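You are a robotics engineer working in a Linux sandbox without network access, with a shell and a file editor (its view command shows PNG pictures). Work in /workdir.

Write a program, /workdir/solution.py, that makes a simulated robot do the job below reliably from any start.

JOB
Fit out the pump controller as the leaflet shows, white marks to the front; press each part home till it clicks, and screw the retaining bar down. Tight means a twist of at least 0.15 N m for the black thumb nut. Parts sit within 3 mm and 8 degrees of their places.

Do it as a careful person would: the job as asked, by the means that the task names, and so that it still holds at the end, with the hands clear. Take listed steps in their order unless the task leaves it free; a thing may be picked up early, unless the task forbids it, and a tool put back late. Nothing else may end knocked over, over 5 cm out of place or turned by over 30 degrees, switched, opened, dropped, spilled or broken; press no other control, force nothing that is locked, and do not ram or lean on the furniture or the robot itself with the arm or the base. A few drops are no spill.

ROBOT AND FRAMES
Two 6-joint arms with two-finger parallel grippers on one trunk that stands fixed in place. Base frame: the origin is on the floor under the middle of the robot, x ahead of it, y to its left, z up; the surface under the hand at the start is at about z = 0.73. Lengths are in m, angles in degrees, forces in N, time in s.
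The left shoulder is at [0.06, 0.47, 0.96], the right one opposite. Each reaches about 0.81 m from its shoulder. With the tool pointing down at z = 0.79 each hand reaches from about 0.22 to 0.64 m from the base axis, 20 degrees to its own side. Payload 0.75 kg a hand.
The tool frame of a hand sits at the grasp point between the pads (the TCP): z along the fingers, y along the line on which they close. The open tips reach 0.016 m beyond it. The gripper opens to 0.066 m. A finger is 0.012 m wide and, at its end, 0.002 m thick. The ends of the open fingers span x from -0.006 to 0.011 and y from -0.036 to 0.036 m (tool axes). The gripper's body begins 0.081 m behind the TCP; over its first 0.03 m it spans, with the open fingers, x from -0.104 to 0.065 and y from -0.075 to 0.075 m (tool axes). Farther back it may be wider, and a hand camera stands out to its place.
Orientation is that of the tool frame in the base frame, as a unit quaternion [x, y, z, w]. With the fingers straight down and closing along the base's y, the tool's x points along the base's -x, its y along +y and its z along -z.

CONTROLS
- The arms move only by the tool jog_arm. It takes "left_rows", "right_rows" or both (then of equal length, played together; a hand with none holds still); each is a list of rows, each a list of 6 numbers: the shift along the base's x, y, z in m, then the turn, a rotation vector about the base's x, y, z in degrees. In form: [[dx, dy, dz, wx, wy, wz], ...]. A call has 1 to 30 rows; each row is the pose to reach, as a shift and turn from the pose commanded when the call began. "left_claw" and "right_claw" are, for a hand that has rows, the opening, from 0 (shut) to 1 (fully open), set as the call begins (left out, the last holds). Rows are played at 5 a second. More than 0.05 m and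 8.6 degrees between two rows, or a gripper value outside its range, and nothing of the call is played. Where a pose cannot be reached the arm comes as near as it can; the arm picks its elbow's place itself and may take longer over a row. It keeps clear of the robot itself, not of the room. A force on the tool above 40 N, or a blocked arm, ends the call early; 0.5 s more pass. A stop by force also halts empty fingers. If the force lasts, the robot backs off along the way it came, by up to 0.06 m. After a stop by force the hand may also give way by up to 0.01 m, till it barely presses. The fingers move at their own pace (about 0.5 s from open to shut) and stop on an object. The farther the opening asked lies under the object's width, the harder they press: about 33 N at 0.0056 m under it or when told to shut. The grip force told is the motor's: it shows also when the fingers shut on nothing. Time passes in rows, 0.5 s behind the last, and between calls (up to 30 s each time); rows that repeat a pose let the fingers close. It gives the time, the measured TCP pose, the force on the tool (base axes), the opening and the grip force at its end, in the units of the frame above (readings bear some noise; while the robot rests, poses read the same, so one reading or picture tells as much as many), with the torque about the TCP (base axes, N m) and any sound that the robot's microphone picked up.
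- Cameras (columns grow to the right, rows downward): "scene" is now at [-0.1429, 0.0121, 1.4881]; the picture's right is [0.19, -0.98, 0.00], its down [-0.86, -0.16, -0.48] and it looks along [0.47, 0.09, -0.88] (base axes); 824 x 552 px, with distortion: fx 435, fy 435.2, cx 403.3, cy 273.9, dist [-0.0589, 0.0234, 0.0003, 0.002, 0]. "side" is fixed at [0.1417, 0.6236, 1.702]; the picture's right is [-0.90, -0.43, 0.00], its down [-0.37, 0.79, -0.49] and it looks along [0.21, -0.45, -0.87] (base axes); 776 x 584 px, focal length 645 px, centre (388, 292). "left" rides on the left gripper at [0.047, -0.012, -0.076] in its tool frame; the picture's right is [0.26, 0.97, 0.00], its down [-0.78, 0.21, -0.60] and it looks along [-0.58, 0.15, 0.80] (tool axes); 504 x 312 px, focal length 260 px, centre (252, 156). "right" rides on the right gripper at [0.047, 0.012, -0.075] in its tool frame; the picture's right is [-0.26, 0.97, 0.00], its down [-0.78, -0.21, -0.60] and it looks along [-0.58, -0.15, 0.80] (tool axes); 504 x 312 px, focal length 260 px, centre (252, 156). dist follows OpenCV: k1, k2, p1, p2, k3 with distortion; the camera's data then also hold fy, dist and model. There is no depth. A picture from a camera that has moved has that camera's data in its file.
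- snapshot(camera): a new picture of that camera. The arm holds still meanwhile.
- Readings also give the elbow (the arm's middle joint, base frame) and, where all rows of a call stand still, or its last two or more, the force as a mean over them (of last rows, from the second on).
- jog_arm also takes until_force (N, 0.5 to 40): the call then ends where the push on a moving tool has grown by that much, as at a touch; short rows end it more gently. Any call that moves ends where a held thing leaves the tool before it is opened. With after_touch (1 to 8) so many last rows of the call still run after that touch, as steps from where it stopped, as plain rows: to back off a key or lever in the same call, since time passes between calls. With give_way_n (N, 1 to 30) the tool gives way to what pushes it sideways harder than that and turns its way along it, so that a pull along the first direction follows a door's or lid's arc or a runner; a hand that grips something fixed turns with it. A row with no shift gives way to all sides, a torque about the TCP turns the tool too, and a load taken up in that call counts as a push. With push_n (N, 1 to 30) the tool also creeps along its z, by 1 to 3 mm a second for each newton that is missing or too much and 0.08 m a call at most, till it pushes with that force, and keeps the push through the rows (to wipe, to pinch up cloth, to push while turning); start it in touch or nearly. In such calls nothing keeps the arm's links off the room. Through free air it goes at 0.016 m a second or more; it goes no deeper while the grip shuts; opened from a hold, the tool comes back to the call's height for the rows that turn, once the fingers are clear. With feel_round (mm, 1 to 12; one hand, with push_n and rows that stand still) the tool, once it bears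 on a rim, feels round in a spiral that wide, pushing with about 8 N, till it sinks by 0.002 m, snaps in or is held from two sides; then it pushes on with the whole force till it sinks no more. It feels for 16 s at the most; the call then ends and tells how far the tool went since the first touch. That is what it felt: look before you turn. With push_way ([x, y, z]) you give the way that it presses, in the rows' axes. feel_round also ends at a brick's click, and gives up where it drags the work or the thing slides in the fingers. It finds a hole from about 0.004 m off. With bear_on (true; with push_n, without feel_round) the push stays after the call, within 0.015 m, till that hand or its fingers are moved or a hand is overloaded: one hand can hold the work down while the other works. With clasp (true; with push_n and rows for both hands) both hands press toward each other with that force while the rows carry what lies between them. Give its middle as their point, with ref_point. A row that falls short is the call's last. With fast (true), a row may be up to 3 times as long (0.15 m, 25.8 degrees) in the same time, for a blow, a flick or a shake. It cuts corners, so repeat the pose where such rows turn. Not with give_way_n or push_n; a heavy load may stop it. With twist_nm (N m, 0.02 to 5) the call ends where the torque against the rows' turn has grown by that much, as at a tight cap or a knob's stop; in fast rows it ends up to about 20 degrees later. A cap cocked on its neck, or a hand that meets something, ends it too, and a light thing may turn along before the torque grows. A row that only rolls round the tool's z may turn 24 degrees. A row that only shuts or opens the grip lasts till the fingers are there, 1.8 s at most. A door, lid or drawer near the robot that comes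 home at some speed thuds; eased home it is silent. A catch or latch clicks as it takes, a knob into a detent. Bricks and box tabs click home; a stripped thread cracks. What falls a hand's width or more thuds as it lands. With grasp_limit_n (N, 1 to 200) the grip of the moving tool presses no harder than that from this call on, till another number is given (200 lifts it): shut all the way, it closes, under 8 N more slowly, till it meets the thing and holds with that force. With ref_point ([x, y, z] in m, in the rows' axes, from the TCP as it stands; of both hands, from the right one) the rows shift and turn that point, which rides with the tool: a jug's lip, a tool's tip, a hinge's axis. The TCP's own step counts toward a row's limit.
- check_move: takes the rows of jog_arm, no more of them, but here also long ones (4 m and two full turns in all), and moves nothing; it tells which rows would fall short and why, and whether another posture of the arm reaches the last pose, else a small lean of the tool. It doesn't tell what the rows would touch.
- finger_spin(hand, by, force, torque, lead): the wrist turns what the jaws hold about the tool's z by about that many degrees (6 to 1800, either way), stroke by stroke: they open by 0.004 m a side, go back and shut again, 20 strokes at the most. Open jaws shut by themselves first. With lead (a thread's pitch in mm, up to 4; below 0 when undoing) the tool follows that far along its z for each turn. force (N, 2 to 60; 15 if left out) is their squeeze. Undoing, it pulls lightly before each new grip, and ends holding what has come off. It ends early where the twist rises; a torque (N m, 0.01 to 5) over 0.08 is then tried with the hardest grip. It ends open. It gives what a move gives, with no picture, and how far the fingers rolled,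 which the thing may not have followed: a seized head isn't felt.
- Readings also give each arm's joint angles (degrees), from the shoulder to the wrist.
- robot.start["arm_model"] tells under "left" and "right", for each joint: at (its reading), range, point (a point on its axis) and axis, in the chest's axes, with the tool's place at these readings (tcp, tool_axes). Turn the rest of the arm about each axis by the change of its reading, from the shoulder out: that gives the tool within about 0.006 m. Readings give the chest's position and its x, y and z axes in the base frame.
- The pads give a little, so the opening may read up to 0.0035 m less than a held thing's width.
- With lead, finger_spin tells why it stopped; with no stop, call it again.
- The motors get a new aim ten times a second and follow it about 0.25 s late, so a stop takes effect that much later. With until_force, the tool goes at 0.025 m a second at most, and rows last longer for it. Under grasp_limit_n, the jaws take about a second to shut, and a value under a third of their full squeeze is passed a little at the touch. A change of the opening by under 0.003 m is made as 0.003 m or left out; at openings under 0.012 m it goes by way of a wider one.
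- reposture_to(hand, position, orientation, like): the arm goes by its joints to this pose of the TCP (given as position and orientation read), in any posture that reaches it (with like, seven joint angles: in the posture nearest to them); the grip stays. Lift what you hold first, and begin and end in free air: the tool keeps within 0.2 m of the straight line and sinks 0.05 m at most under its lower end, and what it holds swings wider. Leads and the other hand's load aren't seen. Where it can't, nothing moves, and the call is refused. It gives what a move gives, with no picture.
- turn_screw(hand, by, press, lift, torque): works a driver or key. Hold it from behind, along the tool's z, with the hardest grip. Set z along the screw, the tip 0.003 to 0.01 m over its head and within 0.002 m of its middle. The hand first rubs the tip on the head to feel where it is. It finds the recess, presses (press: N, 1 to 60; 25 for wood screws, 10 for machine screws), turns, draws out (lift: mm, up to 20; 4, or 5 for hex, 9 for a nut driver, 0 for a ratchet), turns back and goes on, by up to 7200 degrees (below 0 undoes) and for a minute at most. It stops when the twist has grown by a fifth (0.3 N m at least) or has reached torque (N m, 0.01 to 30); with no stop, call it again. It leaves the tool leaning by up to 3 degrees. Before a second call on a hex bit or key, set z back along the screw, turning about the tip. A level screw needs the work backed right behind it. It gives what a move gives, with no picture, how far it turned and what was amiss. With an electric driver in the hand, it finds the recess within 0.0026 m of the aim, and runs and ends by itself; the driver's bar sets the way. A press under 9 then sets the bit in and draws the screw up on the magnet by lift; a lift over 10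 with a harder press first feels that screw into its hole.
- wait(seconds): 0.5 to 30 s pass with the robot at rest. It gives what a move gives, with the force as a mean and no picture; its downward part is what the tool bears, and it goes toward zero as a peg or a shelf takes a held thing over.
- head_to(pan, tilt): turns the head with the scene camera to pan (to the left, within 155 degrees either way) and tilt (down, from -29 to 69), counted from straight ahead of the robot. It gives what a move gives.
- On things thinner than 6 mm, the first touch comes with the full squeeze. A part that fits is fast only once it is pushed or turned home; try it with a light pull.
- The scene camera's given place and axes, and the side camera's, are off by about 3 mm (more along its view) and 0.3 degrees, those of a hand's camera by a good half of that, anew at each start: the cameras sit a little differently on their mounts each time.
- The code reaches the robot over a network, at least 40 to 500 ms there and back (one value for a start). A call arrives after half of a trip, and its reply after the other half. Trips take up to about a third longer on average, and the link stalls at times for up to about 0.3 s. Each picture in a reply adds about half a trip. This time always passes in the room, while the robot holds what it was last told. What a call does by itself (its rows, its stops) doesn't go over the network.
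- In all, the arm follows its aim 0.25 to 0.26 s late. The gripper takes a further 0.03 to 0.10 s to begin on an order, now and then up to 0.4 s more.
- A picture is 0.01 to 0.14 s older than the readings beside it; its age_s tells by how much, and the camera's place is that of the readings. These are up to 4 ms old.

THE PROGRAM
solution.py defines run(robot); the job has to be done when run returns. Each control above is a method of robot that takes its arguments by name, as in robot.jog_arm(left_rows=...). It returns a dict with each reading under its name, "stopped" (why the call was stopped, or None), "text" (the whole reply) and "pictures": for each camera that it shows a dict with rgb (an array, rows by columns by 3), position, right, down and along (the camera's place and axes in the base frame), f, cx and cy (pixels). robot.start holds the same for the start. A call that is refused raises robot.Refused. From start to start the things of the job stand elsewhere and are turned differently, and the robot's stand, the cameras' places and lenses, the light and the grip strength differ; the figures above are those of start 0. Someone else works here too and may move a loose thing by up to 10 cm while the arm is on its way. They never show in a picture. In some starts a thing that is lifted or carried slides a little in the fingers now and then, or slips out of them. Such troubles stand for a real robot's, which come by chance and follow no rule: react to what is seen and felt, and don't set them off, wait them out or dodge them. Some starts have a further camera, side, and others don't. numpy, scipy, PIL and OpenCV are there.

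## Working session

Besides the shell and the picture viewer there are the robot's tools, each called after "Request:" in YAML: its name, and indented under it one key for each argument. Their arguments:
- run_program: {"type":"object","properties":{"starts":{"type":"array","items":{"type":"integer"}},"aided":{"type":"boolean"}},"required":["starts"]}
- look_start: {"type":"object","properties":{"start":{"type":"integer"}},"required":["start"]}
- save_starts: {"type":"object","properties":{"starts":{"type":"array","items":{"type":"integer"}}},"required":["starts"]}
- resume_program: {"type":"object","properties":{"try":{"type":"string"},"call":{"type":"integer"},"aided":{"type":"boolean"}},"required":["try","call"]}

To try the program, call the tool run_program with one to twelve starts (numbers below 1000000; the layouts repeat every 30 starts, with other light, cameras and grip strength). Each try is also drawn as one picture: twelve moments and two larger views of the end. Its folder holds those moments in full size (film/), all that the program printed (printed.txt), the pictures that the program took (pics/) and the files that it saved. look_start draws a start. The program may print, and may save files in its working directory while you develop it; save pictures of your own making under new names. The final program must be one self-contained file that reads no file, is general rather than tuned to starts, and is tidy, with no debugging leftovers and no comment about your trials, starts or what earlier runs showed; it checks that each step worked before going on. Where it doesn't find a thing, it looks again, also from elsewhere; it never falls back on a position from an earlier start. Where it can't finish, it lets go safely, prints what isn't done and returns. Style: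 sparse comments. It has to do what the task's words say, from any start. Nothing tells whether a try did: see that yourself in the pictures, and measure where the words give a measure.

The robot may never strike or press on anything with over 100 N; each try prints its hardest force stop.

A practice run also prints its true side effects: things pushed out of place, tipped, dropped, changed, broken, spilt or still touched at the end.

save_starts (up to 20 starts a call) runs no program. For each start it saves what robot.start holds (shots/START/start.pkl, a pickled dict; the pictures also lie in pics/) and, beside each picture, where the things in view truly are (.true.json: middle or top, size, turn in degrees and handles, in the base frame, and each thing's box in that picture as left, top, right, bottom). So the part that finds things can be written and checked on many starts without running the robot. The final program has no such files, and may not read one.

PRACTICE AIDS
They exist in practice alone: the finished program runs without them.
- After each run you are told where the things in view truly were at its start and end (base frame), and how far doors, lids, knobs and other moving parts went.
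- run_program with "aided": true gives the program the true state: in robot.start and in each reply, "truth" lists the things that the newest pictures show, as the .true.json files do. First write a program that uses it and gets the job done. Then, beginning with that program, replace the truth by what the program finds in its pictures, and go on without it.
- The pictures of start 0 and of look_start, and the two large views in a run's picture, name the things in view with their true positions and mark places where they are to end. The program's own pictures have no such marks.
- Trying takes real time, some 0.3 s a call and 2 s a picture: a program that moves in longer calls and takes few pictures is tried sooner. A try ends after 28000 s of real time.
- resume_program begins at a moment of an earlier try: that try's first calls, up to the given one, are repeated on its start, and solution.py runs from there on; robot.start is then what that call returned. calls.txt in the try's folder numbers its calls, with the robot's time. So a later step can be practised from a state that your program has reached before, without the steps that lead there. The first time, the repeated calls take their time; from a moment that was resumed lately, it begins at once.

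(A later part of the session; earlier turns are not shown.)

```bash
cd /workdir && cat src/kin.py src/solids.py src/place.py src/arm.py
```

```text
import contextlib
import functools
import itertools

import numpy as np
import cv2
from scipy.optimize import linear_sum_assignment
from scipy.spatial import ConvexHull
from scipy.spatial.transform import Rotation

X, Y, Z = np.eye(3)
HANDS = ('left', 'right')
MM, DEG = .001, np.pi / 180
rng = np.random.default_rng(1)


class Trouble(Exception):
    """A step did not work."""


class Lost(Exception):
    """The thing has left the fingers."""


# Poses are 4 x 4 matrices, twists a shift and a rotation vector; most helpers also take stacks of them.

def norm(v):
    return np.linalg.norm(v, axis=-1)


def unit(v):
    return np.asarray(v, float) / norm(v)[..., None]


def skew(v):
    return np.cross(np.eye(3), np.asarray(v, float)[..., None, :])


def pose(p=(0, 0, 0), R=np.eye(3)):
    p, R = np.asarray(p, float), np.asarray(R, float)
    T = np.zeros(np.broadcast_shapes(p.shape[:-1], R.shape[:-2]) + (4, 4))
    T[..., :3, :3], T[..., :3, 3], T[..., 3, 3] = R, p, 1
    return T


def screw(twist):
    twist = np.asarray(twist, float)
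    W, a = skew(twist[..., 3:]), norm(twist[..., 3:])[..., None, None] + 1e-5
    b, c = (1 - np.cos(a)) / a ** 2, (a - np.sin(a)) / a ** 3
    return pose(((np.eye(3) + b * W + c * W @ W) @ twist[..., :3, None])[..., 0], np.eye(3) + np.sin(a) / a * W + b * W @ W)


def unscrew(T):
    w = Rotation.from_matrix(T[:3, :3]).as_rotvec()
    return np.r_[np.linalg.solve(screw(np.c_[np.eye(3), [w] * 3])[:, :3, 3].T, T[:3, 3]), w]


def rot(axis, deg):
    W, a = skew(unit(axis)), np.radians(deg)[..., None, None]
    return np.eye(3) + np.sin(a) * W + (1 - np.cos(a)) * W @ W


def inv(M):
    return np.linalg.inv(M)


def apply(T, points):
    points = np.asarray(points, float)
    return points @ np.swapaxes(T[..., :3, :3], -1, -2) + (T[..., None, :3, 3] if points.ndim > 1 else T[..., :3, 3])


def shifted(T, d):
    return pose(T[..., :3, 3] + d, T[..., :3, :3])


def adjoint(T):
    R = T[:3, :3]
    return np.block([[R, skew(T[:3, 3]) @ R], [np.zeros((3, 3)), R]])


def carried(T, spread):
    """A covariance of twists in T's own axes, in the axes that T is given in."""
    return adjoint(T) @ spread @ adjoint(T).T


def doubt(shift, turn):
    """The covariance of a twist from its deviations in mm and degrees."""
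    return np.diag(np.r_[np.ones(3) * shift * MM, np.ones(3) * turn * DEG] ** 2)


def turn_between(A, B):
    return Rotation.from_matrix(B[..., :3, :3] @ np.swapaxes(A[..., :3, :3], -1, -2)).as_rotvec()


def gap_between(A, B):
    """Distance in mm and angle in degrees."""
    return norm(B[..., :3, 3] - A[..., :3, 3]) / MM, norm(turn_between(A, B)) / DEG


def between(A, B, share):
    turned = screw(np.multiply.outer(share, np.r_[0, 0, 0, turn_between(A, B)]))[..., :3, :3] @ A[:3, :3]
    return pose(A[:3, 3] + np.multiply.outer(share, B[:3, 3] - A[:3, 3]), turned)


def grid(*axes):
    return [a.ravel() for a in np.meshgrid(*axes, indexing='ij')]


DOWN = np.diag([-1., 1, -1])
SHOULDER = {'left': np.array([.06, .47, .96]), 'right': np.array([.06, -.47, .96])}
SIGN = {'left': np.array([-1, 1, 1, -1, 1, -1]), 'right': np.ones(6)}
UPPER, FORE, HAND, CRANK = .3059, .3, .2, 11.31
LOWEST, HIGHEST = np.array([[-150, -98, 26, -168, 10, -168], [150, 66, 172, 168, 120, 168]]) * DEG
FLANGE = np.array([[0., 0, 1], [0, 1, 0], [-1, 0, 0]])


def chain(hand, q):
    """Joint points, joint axes and tool pose in the base frame."""
    d = np.moveaxis(q, -1, 0) / DEG
    R1 = rot(Z, d[0])
    elbow = SHOULDER[hand] + R1 @ rot(Y, d[1] + CRANK) @ Z * UPPER
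    R3 = R1 @ rot(Y, d[1] + d[2] - 90)
    wrist = elbow + R3 @ X * FORE
    R5 = R3 @ rot(X, d[3]) @ rot(Y, d[4])
    points = np.stack(np.broadcast_arrays(SHOULDER[hand], SHOULDER[hand], elbow, wrist, wrist, wrist), -2)
    axes = np.stack([R1 @ Z, R1 @ Y, R1 @ Y, R3 @ X, R5 @ Y, R5 @ X], -2)
    return points, axes, pose(wrist + R5 @ X * HAND, R5 @ rot(X, d[5]) @ FLANGE)


def solve(hand, T):
    """Joint angles for a tool pose in the base frame; out of reach, the elbow is stretched."""
    w = T[..., :3, 3] - HAND * T[..., :3, 2] - SHOULDER[hand]
    yaw = np.arctan2(w[..., 1], w[..., 0])
    bend = np.arccos(np.clip((norm(w) ** 2 - UPPER ** 2 - FORE ** 2) / (2 * UPPER * FORE), -1, 1))
    lean = np.arctan2(norm(w[..., :2]), w[..., 2]) - np.arctan2(FORE * np.sin(bend), UPPER + FORE * np.cos(bend))
    M = np.swapaxes(rot(Z, yaw / DEG) @ rot(Y, (lean + bend) / DEG - 90), -1, -2) @ T[..., :3, :3] @ FLANGE.T
    return np.stack([yaw, lean - CRANK * DEG, bend + CRANK * DEG, np.arctan2(M[..., 1, 0], -M[..., 2, 0]),
                     np.arccos(np.clip(M[..., 0, 0], -1, 1)), np.arctan2(M[..., 0, 1], M[..., 0, 2])], -1)


def jacobian(hand, q):
    points, axes, T = chain(hand, q)
    return np.vstack([np.cross(axes, T[:3, 3] - points).T, axes.T])


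class Solid:
    """The convex hull of some corners (mm); weight tells how much its edges count in a fit."""

    def __init__(self, corners, colour, weight=1.):
        self.corners, self.colour, self.weight = np.asarray(corners, float), np.array(colour, float), weight
        hull = ConvexHull(self.corners)
        faces = hull.equations * [1, 1, 1, -1]
        kind = (faces[:, :3] @ faces[:, :3].T > .9999).argmax(1)
        self.planes = faces[np.unique(kind)]
        self.edges = [np.delete(s, k) for i, s in enumerate(hull.simplices) for k, j in enumerate(hull.neighbors[i])
                      if j > i and kind[i] != kind[j]]


def prism(outline, z0, z1, colour, weight=1.):
    return Solid([(x, y, z) for z in (z0, z1) for x, y in outline], colour, weight)


def oblong(x0, x1, y0, y1):
    return [(x0, y0), (x1, y0), (x1, y1), (x0, y1)]


def box(x0, x1, y0, y1, z0, z1, colour, weight=1.):
    return prism(oblong(x0, x1, y0, y1), z0, z1, colour, weight)


def disc(x, y, r, n):
    a = np.arange(n) * 2 * np.pi / n
    return np.c_[x + r * np.cos(a), y + r * np.sin(a)]


def ring(outer, inner, z0, z1, colour, weight=1.):
    return [prism([outer[i - 1], outer[i], inner[i], inner[i - 1]], z0, z1, colour, weight) for i in range(len(outer))]


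class Model:
    """Solids given in mm, kept in m, with points along their edges."""

    def __init__(self, solids, spacing=1.5):
        self.solids = solids
        most = max(len(s.planes) for s in solids)
        self.planes = np.array([np.vstack([s.planes] + [s.planes[:1]] * (most - len(s.planes))) for s in solids]) * [1, 1, 1, .001]
        self.low = np.array([s.corners.min(0) for s in solids]) / 1000
        self.high = np.array([s.corners.max(0) for s in solids]) / 1000
        self.colours = np.array([s.colour for s in solids])
        self.corners = np.vstack([s.corners for s in solids]) / 1000
        first = np.cumsum([0] + [len(s.corners) for s in solids])
        rows = []
        for k, s in enumerate(solids):
            for a, b in s.edges if s.weight else ():
                n = int(np.linalg.norm(s.corners[a] - s.corners[b]) / spacing)
                rows += [(a + first[k], b + first[k], (i + .5) / n, s.weight, k) for i in range(n)]
        rows = np.array(rows).reshape(-1, 5)
        self.ends, self.along, self.weights, self.owner = rows[:, :2].astype(int), rows[:, 2], rows[:, 3], rows[:, 4].astype(int)
        a, b = self.corners[self.ends[:, 0]], self.corners[self.ends[:, 1]]
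        self.points, self.tangents = a + (b - a) * self.along[:, None], unit(b - a)

    def cast(self, origin, rays):
        """Distance, solid and face normal of the first thing each ray meets."""
        depth, which, normal = np.full(len(rays), np.inf), np.full(len(rays), -1), np.zeros((len(rays), 3))
        step = 1 / np.where(np.abs(rays) < 1e-9, 1e-9, rays).astype('f4')
        near, far = np.float32(0), np.float32(np.inf)
        for k in range(3):
            a = np.outer(step[:, k], (self.low[:, k] - origin[k]).astype('f4'))
            b = np.outer(step[:, k], (self.high[:, k] - origin[k]).astype('f4'))
            near, far = np.maximum(near, np.minimum(a, b)), np.minimum(far, np.maximum(a, b))
        i, j = np.nonzero(near <= far)
        rate = np.einsum('nfk,nk->nf', self.planes[j, :, :3], rays[i])
        rate[np.abs(rate) < 1e-12] = 1e-12
        t = (self.planes[..., 3] - self.planes[..., :3] @ origin)[j] / rate
        enter = np.where(rate < 0, t, -np.inf)
        face, t0 = enter.argmax(1), enter.max(1)
        hit = np.flatnonzero((t0 < np.where(rate > 0, t, np.inf).min(1)) & (t0 > 0))
        hit = hit[np.argsort(-t0[hit])]
        depth[i[hit]], which[i[hit]], normal[i[hit]] = t0[hit], j[hit], self.planes[j[hit], face[hit], :3]
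        return depth, which, normal

    def distance(self, points, within):
        """A lower bound of each point's distance to the model, below zero inside it."""
        p = points.reshape(-1, 3)
        d = np.full(len(p), within)
        x, y, z = np.ascontiguousarray(p.T)
        for k in np.flatnonzero(np.all((self.low < p.max(0) + within) & (self.high > p.min(0) - within), 1)):
            low, high = self.low[k] - within, self.high[k] + within
            i = np.flatnonzero((z < high[2]) & (y > low[1]) & (y < high[1]) & (x > low[0]) & (x < high[0]))
            d[i] = np.minimum(d[i], (self.planes[k, :, :3] @ p[i].T - self.planes[k, :, 3:]).max(0))
        return d.reshape(points.shape[:-1])

    def skin(self, spacing):
        """Points about this far apart (mm) on the model's surface."""
        points = [self.corners]
        for s in self.solids:
            for a, b, c in s.corners[ConvexHull(s.corners).simplices]:
                n = int(max(norm(a - b), norm(b - c), norm(c - a)) / spacing * 2) + 1
                u, v = grid(np.arange(n + 1), np.arange(n + 1))
                points.append((a + np.outer(u, b - a) / n + np.outer(v, c - a) / n)[u + v <= n] * MM)
        points = np.vstack(points)
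        points = points[self.distance(points, MM) > -.1 * MM]
        outermost = points[np.argsort(-norm(points - points.mean(0)))]
        return outermost[np.unique(np.floor(outermost / (spacing * MM)), axis=0, return_index=True)[1]]


class Picture:
    def __init__(self, data):
        self.rgb = np.asarray(data['rgb'])[..., :3]
        self.told = pose(data['position'], Rotation.from_matrix(np.array([data['right'], data['down'], data['along']]).T).as_matrix())
        self.f = np.array([data['f'], data.get('fy', data['f'])])
        self.centre = np.array([data['cx'], data['cy']]) - .5
        self.dist = np.asarray(data.get('dist', np.zeros(5)), float)
        self.size = np.array(self.rgb.shape[1::-1])
        self.tone = cv2.GaussianBlur(np.sqrt(self.rgb.astype('f4') + 6) * 16, (0, 0), .6)
        self.hidden = np.zeros(self.rgb.shape[:2], bool)
        self.blurs = {}

    def blurred(self, width):
        if width not in self.blurs:
            self.blurs[width] = cv2.GaussianBlur(self.tone, (0, 0), width)
        return self.blurs[width]

    def cover(self, model, T, margin):
        """The pixels that a model takes up, widened by a margin."""
        mask = np.zeros(self.rgb.shape[:2], 'u1')
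        for s in model.solids:
            px = np.clip(self.pixels(apply(T, s.corners * MM)), -2e4, 2e4)
            cv2.fillConvexPoly(mask, cv2.convexHull(np.rint(px * 16).astype('i4')), 1, shift=4)
        return cv2.dilate(mask, cv2.getStructuringElement(cv2.MORPH_ELLIPSE, (2 * margin + 1,) * 2)) > 0

    def warp(self, u):
        k1, k2, p1, p2, k3 = self.dist
        x, y = u[..., 0], u[..., 1]
        r = np.minimum(x * x + y * y, 2.5)
        g = 1 + r * (k1 + r * (k2 + r * k3))
        return np.stack([x * g + 2 * p1 * x * y + p2 * (r + 2 * x * x), y * g + p1 * (r + 2 * y * y) + 2 * p2 * x * y], -1)

    def pixels(self, q):
        """Pixels of points given in the camera's own axes."""
        u = q[..., :2] / np.maximum(q[..., 2:], 1e-4)
        return (self.warp(u) if self.dist.any() else u) * self.f + self.centre

    def rays(self, px):
        goal = u = (np.asarray(px, float) - self.centre) / self.f
        for _ in range(8 * int(self.dist.any())):
            u = u + goal - self.warp(u)
        return unit(np.concatenate([u, np.ones_like(u[..., :1])], -1))

    def shows(self, px, margin=2):
        inside = np.all((px > margin) & (px < self.size - 1 - margin), -1)
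        at = np.clip(np.rint(px), 0, self.size - 1).astype(int)
        return inside & ~self.hidden[at[..., 1], at[..., 0]]

    def sample(self, px, image=None):
        image = self.tone if image is None else image
        flat = np.asarray(px, 'f4').reshape(-1, 2)
        rows = np.vstack([flat, np.zeros((-len(flat) % 256 or 256, 2), 'f4')]).reshape(-1, 256, 2)
        got = cv2.remap(image, rows, None, cv2.INTER_LINEAR, borderMode=cv2.BORDER_REPLICATE)
        return got.reshape(-1, *image.shape[2:])[:len(flat)].reshape(np.shape(px)[:-1] + image.shape[2:])


def trace(things, rays):
    """Casts camera rays at (model, pose in the camera) pairs: depth, colour, normal, thing."""
    depth, colour = np.full(len(rays), np.inf), np.full((len(rays), 3), np.nan)
    normal, thing = np.zeros((len(rays), 3)), np.full(len(rays), -1)
    for k, (model, T) in enumerate(things):
        d, which, n = model.cast(inv(T)[:3, 3], rays @ T[:3, :3])
        m = d < depth
        depth[m], colour[m], normal[m], thing[m] = d[m], model.colours[which[m]], n[m] @ T[:3, :3].T, k
    return depth, colour, normal, thing


class Outline:
    """The visible edge points of the first of some things, with the colour step across each."""

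    def __init__(self, pic, things, most=900):
        model, T = things[0]
        q = apply(T, model.points)
        px = pic.pixels(q)
        way = pic.pixels(q + model.tangents @ T[:3, :3].T * .001) - px
        length = norm(way)
        i = np.flatnonzero((q[:, 2] > .02) & pic.shows(px, 3) & (length > 1e-3))
        share = np.cumsum(length[i] * np.sqrt(model.weights[i]))
        if len(i) > 3 * most:
            i = i[np.unique(np.searchsorted(share, np.linspace(0, share[-1], 3 * most)))]
        across = way[i, ::-1] * [1, -1] / length[i, None]
        d, c, n, _ = (v.reshape(2, len(i), *v.shape[1:]) for v in trace(things, pic.rays(np.vstack([px[i] - .25 * across, px[i] + .25 * across]))))
        far = norm(q[i])
        slack = .0006 + far * .004
        seen = (d.min(0) > far - slack) & (d.min(0) < far + 2 * slack)
        step = np.sqrt(c[1] + 6) * 16 - np.sqrt(c[0] + 6) * 16
        same = norm(step) < 1
        seen &= ~(same & (np.sum(n[0] * n[1], 1) > .8))
        self.index, self.px, self.across = i[seen], px[i][seen], across[seen]
        self.step, self.crease = np.nan_to_num(step[seen]), same[seen]
        self.points = model.points[self.index]
        self.weights = model.weights[self.index] * np.where(self.crease, .4, 1.)

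    def response(self, slope):
        """How well colour slopes (points, ..., 3) suit the expected steps; hue counts more than brightness."""
        trust = np.clip((norm(self.step) - 25) / 50, 0, .9).reshape((-1,) + (1,) * (slope.ndim - 2))
        signed = np.einsum('n...c,nc->n...', slope, unit(self.step - .7 * self.step.mean(1, keepdims=True) + 1e-6))
< truncated lines 344-551 >
...]) * DEG) ** 2
    STAND, MOUNT = doubt(4, [.1, .1, .3]), doubt(.4, .2)

    def __init__(self, hand, base, mount):
        self.hand, self.told_base, self.told_mount = hand, base, mount
        self.base, self.mount = base, mount
        self.seen, self.pulls, self.stand_error, self.mount_error = [], np.zeros((0, 6)), np.zeros(6), np.zeros(6)

    def likeness(self, q):
        """The covariance of each joint's error at q with that at the postures seen."""
        known = np.reshape([s[0] for s in self.seen], (-1, 6))
        apart = norm((q[..., None, :] - known) / (np.array([25, 20, 25, 40, 30, 70]) * DEG))[..., None]
        return self.OFFSET + self.LOCAL * (1 + 1.7 * apart) * np.exp(-1.7 * apart)

    def error(self, q):
        return (self.likeness(q) * self.pulls).sum(-2) if len(self.pulls) else np.zeros(q.shape)

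    def tool(self, q):
        return self.base @ chain(self.hand, q + self.error(q))[2]

    def joints(self, T):
        true = solve(self.hand, inv(self.base) @ T)
        return true - self.error(true - self.pulls.sum(0) * self.OFFSET)

    def rates(self, q):
        points, axes, T = chain(self.hand, q + self.error(q))
        return adjoint(self.base) @ np.vstack([np.cross(points, axes).T, axes.T]), adjoint(self.base @ T @ self.mount)

    def kinship(self, S, A, likeness):
        return (np.einsum('aj,nj,nbj->anb', S, likeness, self.S) + np.einsum('aj,nbj->anb', A @ self.MOUNT, self.A) + self.STAND[:, None]).reshape(6, -1)

    def spread(self, q):
        """The covariance of the camera's pose, as a twist in the board's axes."""
        S, A = self.rates(q)
        spread = S * (self.OFFSET + self.LOCAL + self.PLAY) @ S.T + A @ self.MOUNT @ A.T + self.STAND
        if self.seen:
            k = self.kinship(S, A, self.likeness(q))
            spread = spread - k @ np.linalg.solve(self.gram, k.T)
        return (spread + spread.T) / 2

    def learn(self, q, camera, noise):
        self.pulls = np.vstack([self.pulls, np.zeros(6)])
        self.seen.append((q, camera, noise))
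        if len(self.seen) > 70:
            oldest = int(np.argmin([min(norm(a[0] - b[0]) for b in self.seen[i + 1:]) for i, a in enumerate(self.seen[:-1])]))
            self.pulls[-1] = self.pulls[oldest]
            self.pulls = np.delete(self.pulls, oldest, 0)
            del self.seen[oldest]
        for _ in range(3 if len(self.seen) < 5 else 1):
            self.S, self.A = map(np.array, zip(*(self.rates(s[0]) for s in self.seen)))
            self.gram, misses = np.vstack([self.kinship(S, A, self.likeness(s[0])) for S, A, s in zip(self.S, self.A, self.seen)]), []
            for i, ((at, place, noise), S, A) in enumerate(zip(self.seen, self.S, self.A)):
                self.gram[6 * i:6 * i + 6, 6 * i:6 * i + 6] += noise + S * self.PLAY @ S.T
                misses.append(unscrew(place @ inv(self.tool(at) @ self.mount)) + S @ self.error(at) + A @ self.mount_error + self.stand_error)
            pulls = np.linalg.solve(self.gram, np.ravel(misses)).reshape(-1, 6)
            self.pulls = np.einsum('naj,na->nj', self.S, pulls)
            self.stand_error, self.mount_error = self.STAND @ pulls.sum(0), self.MOUNT @ np.einsum('naj,na->j', self.A, pulls)
            self.base, self.mount = screw(self.stand_error) @ self.told_base, self.told_mount @ screw(self.mount_error)


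class Arm:
    """Moves one arm to true poses on the board, making up for the sag and the friction of its joints."""
    SAG, FRICTION, DRAG = np.array([[0, 2.29, 1.73, 7.9, 4.8, 0], [.07, .04, .39, .1, .15, .13], [0, 1.55, 0, 2.8, 0, 0]]) * DEG
    STIFFNESS = np.array([1.8, 4.8, 5, .7, 2, .15]) / DEG
    LAG_DOUBT = np.array([[.03, .12, .15, .08, .1, .05], [.04, .12, .1, .05, .06, .05]]).T[..., None] ** 2 * np.eye(2)

    def __init__(self, robot, hand):
        self.robot, self.hand = robot, hand
        self.clicks = 0
        self.read(robot.start)
        self.lag, self.lag_spread = np.zeros((6, 2)), self.LAG_DOUBT.copy()
        self.aim = self.aim_for(self.q, 0)
        self.thing, self.grasp, self.width = None, None, 0
        pic = Picture(robot.start['pictures'][hand])
        self.told_mount = inv(chain(hand, self.q)[2]) @ pic.told
        fit = Fit(pic, [(finger_model(self.gap), inv(self.told_mount))], doubt(1.5, .1), spans=(12, 8, 5, 3, 2), edges_of=FingerOutline)
        self.sense = Sense(hand, pose(), inv(fit.pose))

    def read(self, reply):
        self.reply, told = reply, {key[len(self.hand) + 1:]: value for key, value in reply.items() if key.startswith(self.hand)}
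        self.gap, self.grip, self.force, self.torque = told['finger_gap'], told['grip_force'], np.array(told['force']), np.array(told['ft_torque'])
        self.clicks += any(line.startswith('heard') and ('snap' in line or 'click' in line) for line in reply.get('text', '').splitlines())
        q = np.delete(told['joint angles'], 2) * DEG * SIGN[self.hand]
        T, read = chain(self.hand, q)[2], pose(told['position'], Rotation.from_quat(told['orientation']).as_matrix())
        weights = 1 / np.r_[[.1 * MM] * 3, [.07 * DEG] * 3, [.04 * DEG] * 6]
        miss = np.r_[(read - T)[:3, 3], turn_between(T, read), np.zeros(6)]
        self.q = q + np.linalg.lstsq(np.vstack([jacobian(self.hand, q), np.eye(6)]) * weights[:, None], miss * weights, rcond=None)[0]

    @property
    def tool(self):
        return self.sense.tool(self.q)

    @property
    def twist(self):
        """The torque about the vertical that the last joint works against."""
        axis = chain(self.hand, self.q)[2][:3, 2]
        return self.torque @ axis / axis[2]

    @property
    def load(self):
        return apply(self.grasp, self.thing.kind.skin) if self.thing else ()

    def slack(self, T):
        """How far (degrees) the joints stay inside their ranges at these poses."""
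        true = solve(self.hand, inv(self.sense.base) @ T)
        q = true - self.sense.pulls.sum(0) * self.sense.OFFSET
        return np.minimum(np.minimum(q - LOWEST, HIGHEST - q).min(-1), true[..., 2] - LOWEST[2]) / DEG

    def clearance(self, T, room, gap=None, load=(), within=.02):
        """The least distance of hand, forearm and load from the room at these tool poses."""
        points = np.vstack([hand_points(self.gap if gap is None else gap), np.reshape(load, (-1, 3))])
        joints = apply(self.sense.base, chain(self.hand, solve(self.hand, inv(self.sense.base) @ T))[0])
        forearm = joints[..., 3:4, :] + np.linspace(0, 1, 7)[:, None] * (joints[..., 2:3, :] - joints[..., 3:4, :])
        links = np.concatenate([apply(T, np.outer([-.13, -.165], Z)), forearm], -2)
        return np.minimum(room.clearance(apply(T, points), within), room.clearance(links, within + .042) - .042)

    def play(self, aims, claw=None, **options):
        """Sends joint aims as rows; tells why the arm stopped, if it did."""
        if claw is not None:
            options[self.hand + '_claw'] = float(np.clip(claw / OPEN, 0, 1))
        way = np.array([self.aim] + list(aims))
        shift, angle = gap_between(chain(self.hand, way[:-1])[2], chain(self.hand, way[1:])[2])
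        aims = np.vstack([np.linspace(a, b, int(parts) + 2)[1:] for a, b, parts in zip(way, way[1:], np.maximum(shift / 46, angle / 8.1))])
        for first in range(0, len(aims), 30):
            some = aims[first:first + 30]
            A, T = chain(self.hand, self.aim)[2], chain(self.hand, some)[2]
            rows = np.c_[(T - A)[:, :3, 3], turn_between(A, T) / DEG].round(6).tolist()
            self.read(self.robot.jog_arm(**{self.hand + '_rows': rows}, **options))
            self.aim = some[-1]
            if self.reply['stopped']:
                self.aim = self.q.copy()
                return self.reply['stopped']
            if 'out of reach' in self.reply['text']:
                return 'out of reach'

    def spaced(self, way, step, turn):
        """Postures along a way of postures, no farther apart than step (mm) and turn (degrees)."""
        share = np.linspace(0, len(way) - 1, 30 * len(way))
        fine = np.stack([np.interp(share, np.arange(len(way)), joint) for joint in np.transpose(way)], -1)
        T = chain(self.hand, fine)[2]
        shift, angle = gap_between(T[:-1], T[1:])
        length = np.r_[0, np.cumsum(np.maximum(np.maximum(shift / step, angle / turn), np.abs(np.diff(fine, axis=0)).max(1) / DEG / turn / 1.3))]
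        return np.stack([np.interp(np.linspace(0, length[-1], int(length[-1]) + 2), length, joint) for joint in fine.T], -1)

    def aim_for(self, q, sides):
        """The aim that brings each joint to q when it comes there upward (1) or downward (-1)."""
        points, axes, T = chain(self.hand, q)
        lever = np.cross(axes, .3 * T[:3, 3] + .7 * points[3] - points)[:, 2]
        return q + self.SAG * lever + self.lag[:, 0] + sides * (self.FRICTION + self.DRAG * np.abs(lever) + self.lag[:, 1])

    def learn_lag(self, sides, gone, noise):
        self.lag_spread += (self.LAG_DOUBT - self.lag_spread) * min(.03 + gone, .6)
        miss = self.aim - self.aim_for(self.q, sides)
        if np.abs(miss).max() < .8 * DEG:
            h = np.c_[np.ones(6), sides] * np.abs(sides)[:, None]
            gain = np.einsum('jab,jb->ja', self.lag_spread, h)
            gain /= (gain * h).sum(1, keepdims=True) + noise ** 2
            limit = 3 * DEG * np.sqrt(self.LAG_DOUBT.sum(-1))
            self.lag = np.clip(self.lag + gain * miss[:, None], -limit, limit)
            self.lag_spread -= np.einsum('ja,jb,jbc->jac', gain, h, self.lag_spread)

    def follow(self, way, step=35, turn=7, rest=1, **options):
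        """Goes along a way of postures."""
        way = self.spaced([self.q] + list(way), step, turn)
        aims, gone = [], np.zeros(6)
        for change, q in zip(np.diff(way, axis=0), way[1:]):
            gone = np.where(change * gone > 0, gone, 0) + change
            aims.append(self.aim_for(q, np.sign(gone) * (np.abs(gone) > .04 * DEG)))
        stopped = self.play(aims + aims[-1:] * rest, **options)
        if not stopped:
            self.learn_lag(np.sign(gone) * (np.abs(gone) > .3 * DEG), norm(way[-1] - way[0]), .2)
        return stopped

    def reposture(self, aim):
        """Goes to a joint aim in free air, more exactly than by rows."""
        T = chain(self.hand, aim)[2]
        self.read(self.robot.reposture_to(hand=self.hand, position=T[:3, 3].tolist(), orientation=Rotation.from_matrix(T[:3, :3]).as_quat().tolist(),
                                          like=np.insert(aim * SIGN[self.hand] / DEG, 2, 0).tolist()))
        self.aim = aim

    def settle(self, T, within=1., tries=4, points=np.zeros((1, 3))):
        """Corrects the pose in free air until some points of the tool are off by less than `within` mm; height counts less."""
        for left in range(tries, -1, -1):
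            off = norm((apply(self.tool, points) - apply(T, points)) * [1, 1, .4]).max() / MM
            if not left or (off < within and gap_between(self.tool, T)[1] < .25 + .3 * within):
                return off
            goal = self.sense.joints(T)
            sides = np.sign(goal - self.q) * (np.abs(goal - self.q) > .025 * DEG)
            try:
                self.reposture(self.aim_for(goal, sides))
                self.learn_lag(sides, 0, .06)
            except self.robot.Refused:
                self.follow([goal], step=8, turn=3)

    def glide(self, T, step=8, turn=4, **options):
        """Moves the tool in a straight line."""
        shift, angle = gap_between(self.tool, T)
        return self.follow(self.sense.joints(between(self.tool, T, np.linspace(0, 1, int(shift / 10 + angle / 5) + 2)[1:])), step, turn, **options)

    def bear(self, T, force, point):
        """Makes for a pose and presses straight down there with a point of the tool."""
        wanted = np.r_[Z, np.cross(self.tool[:3, :3] @ point, Z)] * force
        strain = jacobian(self.hand, self.q).T @ (np.r_[self.force, self.torque] - wanted) / self.STIFFNESS
        aim = self.aim + self.sense.joints(T) - self.q + strain
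        return self.play(list(self.spaced([self.aim, aim], 5, 2)[1:]) + [aim] * 2)

    def feel(self, reach, force):
        """Feels round for an opening under the held thing."""
        self.play([self.aim] * 3, push_n=force, push_way=[0, 0, -1], feel_round=reach)
        self.take_aim()

    def take_aim(self):
        """Reckons the aim from the strain on the joints, after the robot has moved it by itself."""
        self.aim = self.aim_for(self.q, 0) - jacobian(self.hand, self.q).T @ np.r_[self.force, self.torque] / self.STIFFNESS

    def route(self, T, room, gap):
        """A way of postures to T that keeps clear of the room."""
        ends = np.array([self.q, self.sense.joints(T)])
        poses = self.sense.tool(ends)
        room_at_ends = self.clearance(poses, room, gap, self.load)

        def passable(way, margin):
            at = self.sense.tool(self.spaced(way, 12, 4))
            gone = np.array([gap_between(at, end)[0] for end in poses]) * MM
            needed = np.minimum((room_at_ends[:, None] - 1.5 * MM + 10 * margin * gone).min(0), margin)
            return np.all(self.clearance(at, room, gap, self.load) >= needed) and self.slack(at).min() > min(self.slack(poses).min(), 0) - 3

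        def raised(q, height):
            T = shifted(self.sense.tool(q), Z * height)
            return self.sense.joints(T) if self.slack(T) > 0 else q - np.array([0, 2.5, -1, 0, 1.5, 0]) * height

        ways = [[ends[0], raised(ends[0], a), raised(ends[1], b), ends[1]] for a, b in sorted(zip(*grid(*[[0, .03, .07, .12, .18]] * 2)), key=sum)]
        for _ in range(100):
            lifted = [self.sense.joints(shifted(T, rng.uniform(0, .1) * Z - rng.uniform(0, .05) * T[:3, 2])) for T in poses]
            via = np.clip(raised(ends.mean(0), .1) + rng.normal(size=6) * np.array([15, 15, 15, 20, 20, 30]) * DEG, LOWEST, HIGHEST)
            ways.append([ends[0], lifted[0], via, lifted[1], ends[1]])
        for margin, way in itertools.product((.015, .006), ways if room_at_ends[1] > 0 else []):
            if passable(way, margin):
                return way[1:]
        raise Trouble('no free way for the %s arm' % self.hand)

    def travel(self, T, room, gap=None):
        if self.follow(self.route(T, room, gap), claw=gap):
            raise Trouble('the %s arm was stopped on its way' % self.hand)

    def claw(self, gap, **options):
        self.play([self.aim], claw=gap, **options)

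    def snap(self):
        """A picture with the camera's pose on the board, as far as it is known; the fingers are masked."""
        pic = Picture(self.robot.snapshot(camera=self.hand)['pictures'][self.hand])
        self.q = solve(self.hand, pic.told @ inv(self.told_mount))
        pic.hidden = pic.cover(finger_model(self.gap), inv(self.sense.mount), 4)
        pic.place, pic.spread = self.tool @ self.sense.mount, self.sense.spread(self.q)
        return pic
```

```bash
cd /workdir && sed -n 195,290p src/solids.py; cat src/place.py; sed -n 1,62p src/arm.py
```

```text
        self.weights = model.weights[self.index] * np.where(self.crease, .4, 1.)

    def response(self, slope):
        """How well colour slopes (points, ..., 3) suit the expected steps; hue counts more than brightness."""
        trust = np.clip((norm(self.step) - 25) / 50, 0, .9).reshape((-1,) + (1,) * (slope.ndim - 2))
        signed = np.einsum('n...c,nc->n...', slope, unit(self.step - .7 * self.step.mean(1, keepdims=True) + 1e-6))
        return trust * np.maximum(signed, 0) + (1 - trust) * norm(slope)

    def peaks(self, pic, span):
        """Offsets across each edge point at which the picture has an edge, and their strengths."""
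        s = np.arange(-span - 1.5, span + 1.6, .5)
        at = self.px[:, None] + s[:, None] * self.across[:, None]
        v = pic.sample(at)
        r = self.response(v[:, 3:] - v[:, :-3]) * pic.shows(at[:, 3:], 0) * pic.shows(at[:, :-3], 0)
        a, b, c = r[:, :-2], r[:, 1:-1], r[:, 2:]
        top = (b > a) & (b >= c) & (b > 5)
        offset = (s[3:] + s[:-3])[1:-1] / 2 + .25 * (a - c) / np.minimum(a - 2 * b + c, -1e-6) * top
        return offset, top * b ** 2 / (b ** 2 + 18 ** 2)


def pull(offset, strength, shift, width):
    """The offset that each edge point is drawn to, and how firmly."""
    w = strength ** 2 * np.exp(-.5 * ((offset - shift[:, None]) / width) ** 2)
    total = w.sum(1)
    return (w * offset).sum(1) / (total + 1e-9), total / (total + .15)


def edge_rates(pic, T, outline):
    """Change of each edge point's offset with a twist of the thing."""
    moved = pic.pixels(apply(T @ screw(np.eye(6) * 1e-5), outline.points)) - pic.pixels(apply(T, outline.points))
    return np.einsum('knc,nc->nk', moved, outline.across) / 1e-5


def search(pic, things, spread, keep=1):
    """Poses of the first thing, within a covariance, at which its edges roughly suit the picture."""
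    T = things[0][1]
    edges = Outline(pic, things, most=110)
    if len(edges.px) < 12:
        return [T]
    root = np.linalg.cholesky(spread)
    J = edge_rates(pic, T, edges) @ root
    sizes, ways = np.linalg.eigh(J.T @ J / len(J))
    sizes = np.sqrt(np.maximum(sizes, 1e-6))
    best, reach = np.zeros((1, 6)), np.full(6, 1.2)
    for blur in (4, 2.4, 1.4)[int(np.sum(sizes.max() < np.array([8, 3]))):]:
        count = int(np.clip(np.prod(1 + 2 * reach * sizes / blur) * 4, 200, 14000 if len(best) == 1 else 3000))
        u = np.repeat(best, count // len(best), 0)
        u = np.vstack([best, u + rng.normal(size=u.shape) * reach * np.clip(sizes / blur * 2, .3, 1)])
        score = []
        for some in np.array_split(u, len(u) // 1000 + 1):
            px = pic.pixels(apply(T @ screw(some @ (root @ ways).T), edges.points)).transpose(1, 0, 2)
            step = edges.across[:, None] * blur
            r = edges.response(pic.sample(px + step, pic.blurred(blur)) - pic.sample(px - step, pic.blurred(blur)))
            score.append(edges.weights @ np.where(pic.shows(px), r / (r + 25), .15) / edges.weights.sum())
        score, chosen = np.concatenate(score) - .002 * norm(u) ** 2, []
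        for _ in range(keep if blur < 2 else 3 * keep):
            chosen.append(u[score.argmax()])
            score[norm((u - chosen[-1]) * sizes) < 1.5 * blur] -= 1
        best, reach = np.array(chosen), np.minimum(reach, blur / sizes * .7)
    return list(T @ screw(best @ (root @ ways).T))


class Fit:
    """A thing's pose in a camera, drawn to the picture's edges from `start` and held by a guess and its covariance."""

    def __init__(self, pic, things, spread, start=None, spans=(4, 2.5, 2), edges_of=Outline):
        model, guess = things[0]
        self.pose, self.score, self.length, self.knowledge = guess if start is None else start, 0, 0, np.zeros((6, 6))
        for span in spans:
            edges = edges_of(pic, [(model, self.pose)] + things[1:])
            if len(edges.px) < 12:
                self.score = 0
                break
            offset, strength = edges.peaks(pic, span)
            J, away, d = edge_rates(pic, self.pose, edges), unscrew(inv(guess) @ self.pose), np.zeros(6)
            self.length = len(np.unique(np.rint(edges.px / 4), axis=0)) * 3
            weights = edges.weights * min(self.length / 5, 150) / len(J)
            for width in np.geomspace(span / 1.5, max(.7, span / 4), 5):
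                drawn, firm = pull(offset, strength, J @ d, width)
                self.knowledge, push = J.T @ (J * (firm * weights)[:, None]), J.T @ (firm * weights * drawn)
                d = np.linalg.solve(self.knowledge + inv(spread), push - np.linalg.solve(spread, away))
            self.pose = self.pose @ screw(d)
            self.score = pull(offset, strength, J @ d, .7)[1] @ weights / weights.sum()
        away = unscrew(inv(guess) @ self.pose)
        self.surprise = away @ np.linalg.solve(spread, away)
        self.noise = inv(self.knowledge + inv(doubt(100, 30)))
        self.measured = self.pose @ screw(self.noise @ np.linalg.solve(spread, away))


def best_fit(pic, things, spread, keep=2):
    fits = [Fit(pic, things, spread, start) for start in search(pic, things, spread, keep) + [None]]
    return max(fits, key=lambda f: f.score - .002 * f.surprise)


BLUE, GREEN, METAL, BLACK, WOOD, WHITE = (105, 145, 180), (60, 115, 70), (200, 205, 205), (45, 43, 45), (215, 170, 120), (235, 235, 235)
TABLE = (195, 200, 190)
CARDS = {'red': (190, 50, 55), 'yellow': (210, 190, 55), 'blue': (45, 78, 170), 'black': (55, 57, 61), 'orange': (210, 115, 50)}
PLUGS = {'green': (85, 185, 110), 'grey': (160, 160, 168)}
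SLOT_Y = dict(zip(CARDS, (128, 96, 64, 32, 0)))
RACK_Y = (220, 265, 310, 355, 400)
POSTS = [(38, 156), (38, -28)]
PCB, RIM, POST_TOP, STUD_TOP = 24.2, 34, 115, 135


def keyed(x, y, half, front, back):
    return [(x - half, y - front), (x + half, y - back), (x + half, y + back), (x - half, y + front)]


def socket(x, y, half, front, back, colour):
    outer = oblong(x - half - 3.7, x + half + 3.7, y - back - 3.7, y + back + 3.7)
    return ring(outer, keyed(x, y, half, front, back), PCB, RIM, colour) + [prism(outer, PCB, PCB + 1.5, colour, weight=0)]


def board_solids():
    """The table and the kit board with its rack and cradles, from the frame's middle on the board's top; x is away from the front."""
    S = [box(-195, 135, -440, 440, -2, 0, BLUE, weight=.5), box(-195, 135, -440, 440, -10, -2, (90, 80, 70), weight=0),
         box(-230, 520, -640, 640, -40, -10, TABLE, weight=0)]
    S += [box(-29.6, 80, y + 1.7 * b, y + 8.7 * b, 0, 19.9, BLACK) for y in RACK_Y for b in (-1, 1)]
    S += [box(-129.8, -80.2, y - 3.9, y + 3.9, 0, 11.8, WOOD) for y in (250, 370)]
    S += [box(-22.9, -7.1, y - 3.6, y + 3.6, 0, 8.6, WOOD) for y in (-218.8, -251.6, -289.3, -322)]
    S += [box(50.4, 70.2, y - 3.6, y + 3.6, 0, 8.6, WOOD) for y in (-220.8, -249.6)]
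    S += [box(x - 3.6, x + 3.6, -315, -295.4, 0, 8.6, WOOD) for x in (46.1, 74.8)]
    S += [box(27, 74.4, y - 3.6, y + 3.6, 0, 8.6, WOOD) for y in (-369.6, -401.8)]
    return S + [box(-190.2, -178.2, 265.5, 415.5, -.5, .1, (205, 205, 200), weight=.3), prism(disc(120, -425, 4.7, 8), 0, 2, METAL, weight=0)]


def frame_solids():
    S = [box(-79.8, 79.8, -169.6, 169.6, 6, 21.8, METAL), box(-74.8, 74.8, -164.6, 164.6, 21.8, PCB, GREEN)]
    for name, y in SLOT_Y.items():
        S += [box(-40.6, 24.7, y - 4.9, y + 4.9, PCB, RIM, BLACK), box(-36.5, 20.5, y - 1.9, y + 1.9, 33, 34.1, (220, 170, 70), weight=.5),
              box(-72.4, -59.7, y - 8.5, y + 8.5, 24, PCB + .15, CARDS[name])]
        for a, b in (1, 1), (1, -1), (-1, 1), (-1, -1):
            flare = [(x * a, y + v * b, z) for x in (45.5, 51.5) for v, z in ((1.2, 86), (6.1, 86), (4, 94.3), (6.1, 94.3))]
            S += [box(45.5 * a, 51 * a, y + 1.2 * b, y + 6.1 * b, 34, 86, (190, 190, 175), weight=.3), Solid(flare, (220, 220, 205), weight=.4)]
    S += [box(50.8 * a, 54.7 * a, -31.6, 159.9, PCB, 87.7, (120, 145, 140)) for a in (-1, 1)]
    for x, y in POSTS:
        S += [prism(disc(x, y, 5.75, 6), PCB, POST_TOP, (150, 120, 20)), prism(disc(x, y, 2.5, 6), POST_TOP, STUD_TOP, METAL, weight=.5)]
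    S += socket(-55, -75, 4.35, 9.3, 12.4, PLUGS['green']) + socket(-55, -135, 4.35, 9.3, 12.4, PLUGS['grey'])
    return S + socket(0, -142, 6.35, 7.3, 10.3, BLACK) + socket(52.2, -142, 6.35, 7.3, 10.3, BLACK) + socket(28.1, -80, 20.4, 9.3, 12.3, BLACK)


def fixed_model(frame):
    """Board and frame as one model, for a pose of the frame on the board."""
    return Model(BOARD.solids + [Solid(apply(frame, s.corners * MM) / MM, s.colour, s.weight) for s in FRAME.solids])


BOARD, FRAME = Model(board_solids()), Model(frame_solids())
FIXED, GROUND = fixed_model(pose()), Model(BOARD.solids[:3] + FRAME.solids[:2])


def finger_model(gap):
    blade = [(x, y, 15.15) for x in (-1.07, 8.74) for y in (-.19, 1.54)] + [(25, 4.1, -42), (20.7, 25, -42), (-25.9, 6.54, -55), (-25.9, 20, -55)]
    root = [(x, y, z) for x, z in disc(24.6, -46.8, 5, 8) for y in (6.1, 25.3)] + [(x, y, -78) for x in (17.5, -10) for y in (4.5, 22.5)]
    return Model([Solid([(x, side * (gap / MM / 2 + y), z) for x, y, z in corners], BLACK, weight)
                  for side in (-1, 1) for corners, weight in ((blade, 1), (root, 0))])


class FingerOutline(Outline):
    """The fingers are darker than whatever lies behind them."""

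    def __init__(self, pic, things):
        super().__init__(pic, things)
        self.step[:] = np.where(np.isfinite(trace(things, pic.rays(self.px + self.across))[0]), -80, 80)[:, None]
        self.weights = self.weights * ~self.crease


OPEN = .066
FINGER = Model(finger_model(0).solids[2:]).skin(7)
FINGER = np.vstack([FINGER[FINGER[:, 2] < .008], np.c_[tuple(grid([-2, 2, 6, 10], [0, 2.5], [9, 13, 16]))] * MM])
PALM_BOXES = [box(-22, 22, -75, 75, -105, -81, BLACK), box(-104, -22, -23, 23, -132, -94, BLACK), box(22, 65, -22, 22, -100, -72, BLACK)]
PALM = Model(PALM_BOXES).skin(16)
EDGES = [np.vstack([model.corners, model.points]) for model in (Model(finger_model(0).solids[2:3], 9), Model(PALM_BOXES, 30))]


def hand_points(gap, finger=FINGER, palm=PALM):
    finger = finger + Y * gap / 2
    return np.vstack([finger, finger * [1, -1, 1], palm])


class Room:
    """Things to keep clear of, as (model, pose) pairs."""

    def __init__(self, things):
        self.things = things

    def clearance(self, points, within=.02):
        """The least distance of each set of points from the things."""
        least = np.full(points.shape[:-2], within)
        low, high = points.reshape(-1, 3).min(0) - within, points.reshape(-1, 3).max(0) + within
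        for model, T in self.things:
            corners = apply(T, model.corners)
            if np.all(corners.min(0) < high) and np.all(corners.max(0) > low):
                least = np.minimum(least, model.distance(apply(inv(T), points), within).min(-1))
        return least

    def reliefs(self):
        """Heights in cells of 1 mm, with every thing widened by 1, 5 and 40 mm."""
        top = np.full((1200, 1600), -.01, 'f4')
        for c in sorted((apply(T, s.corners * MM) for model, T in self.things for s in model.solids), key=lambda c: c[:, 2].max()):
            cv2.fillConvexPoly(top, cv2.convexHull(np.rint(c[:, 1::-1] / MM + [800, 600]).astype('i4')), float(c[:, 2].max()))
        return [cv2.dilate(top, np.ones((2 * k + 1,) * 2)) for k in (1, 4, 40)]

    def headroom(self, points, *reliefs):
        """How far each set of points stays above some of the reliefs."""
        i, j = (np.clip(points[..., k] * 1000 + (middle + .5), 0, 2 * middle - 1).astype('i4') for k, middle in enumerate((600, 800)))
        return [(points[..., 2] - self.reliefs[k].take(i * 1600 + j)).min(-1) for k in reliefs]


class Sense:
```

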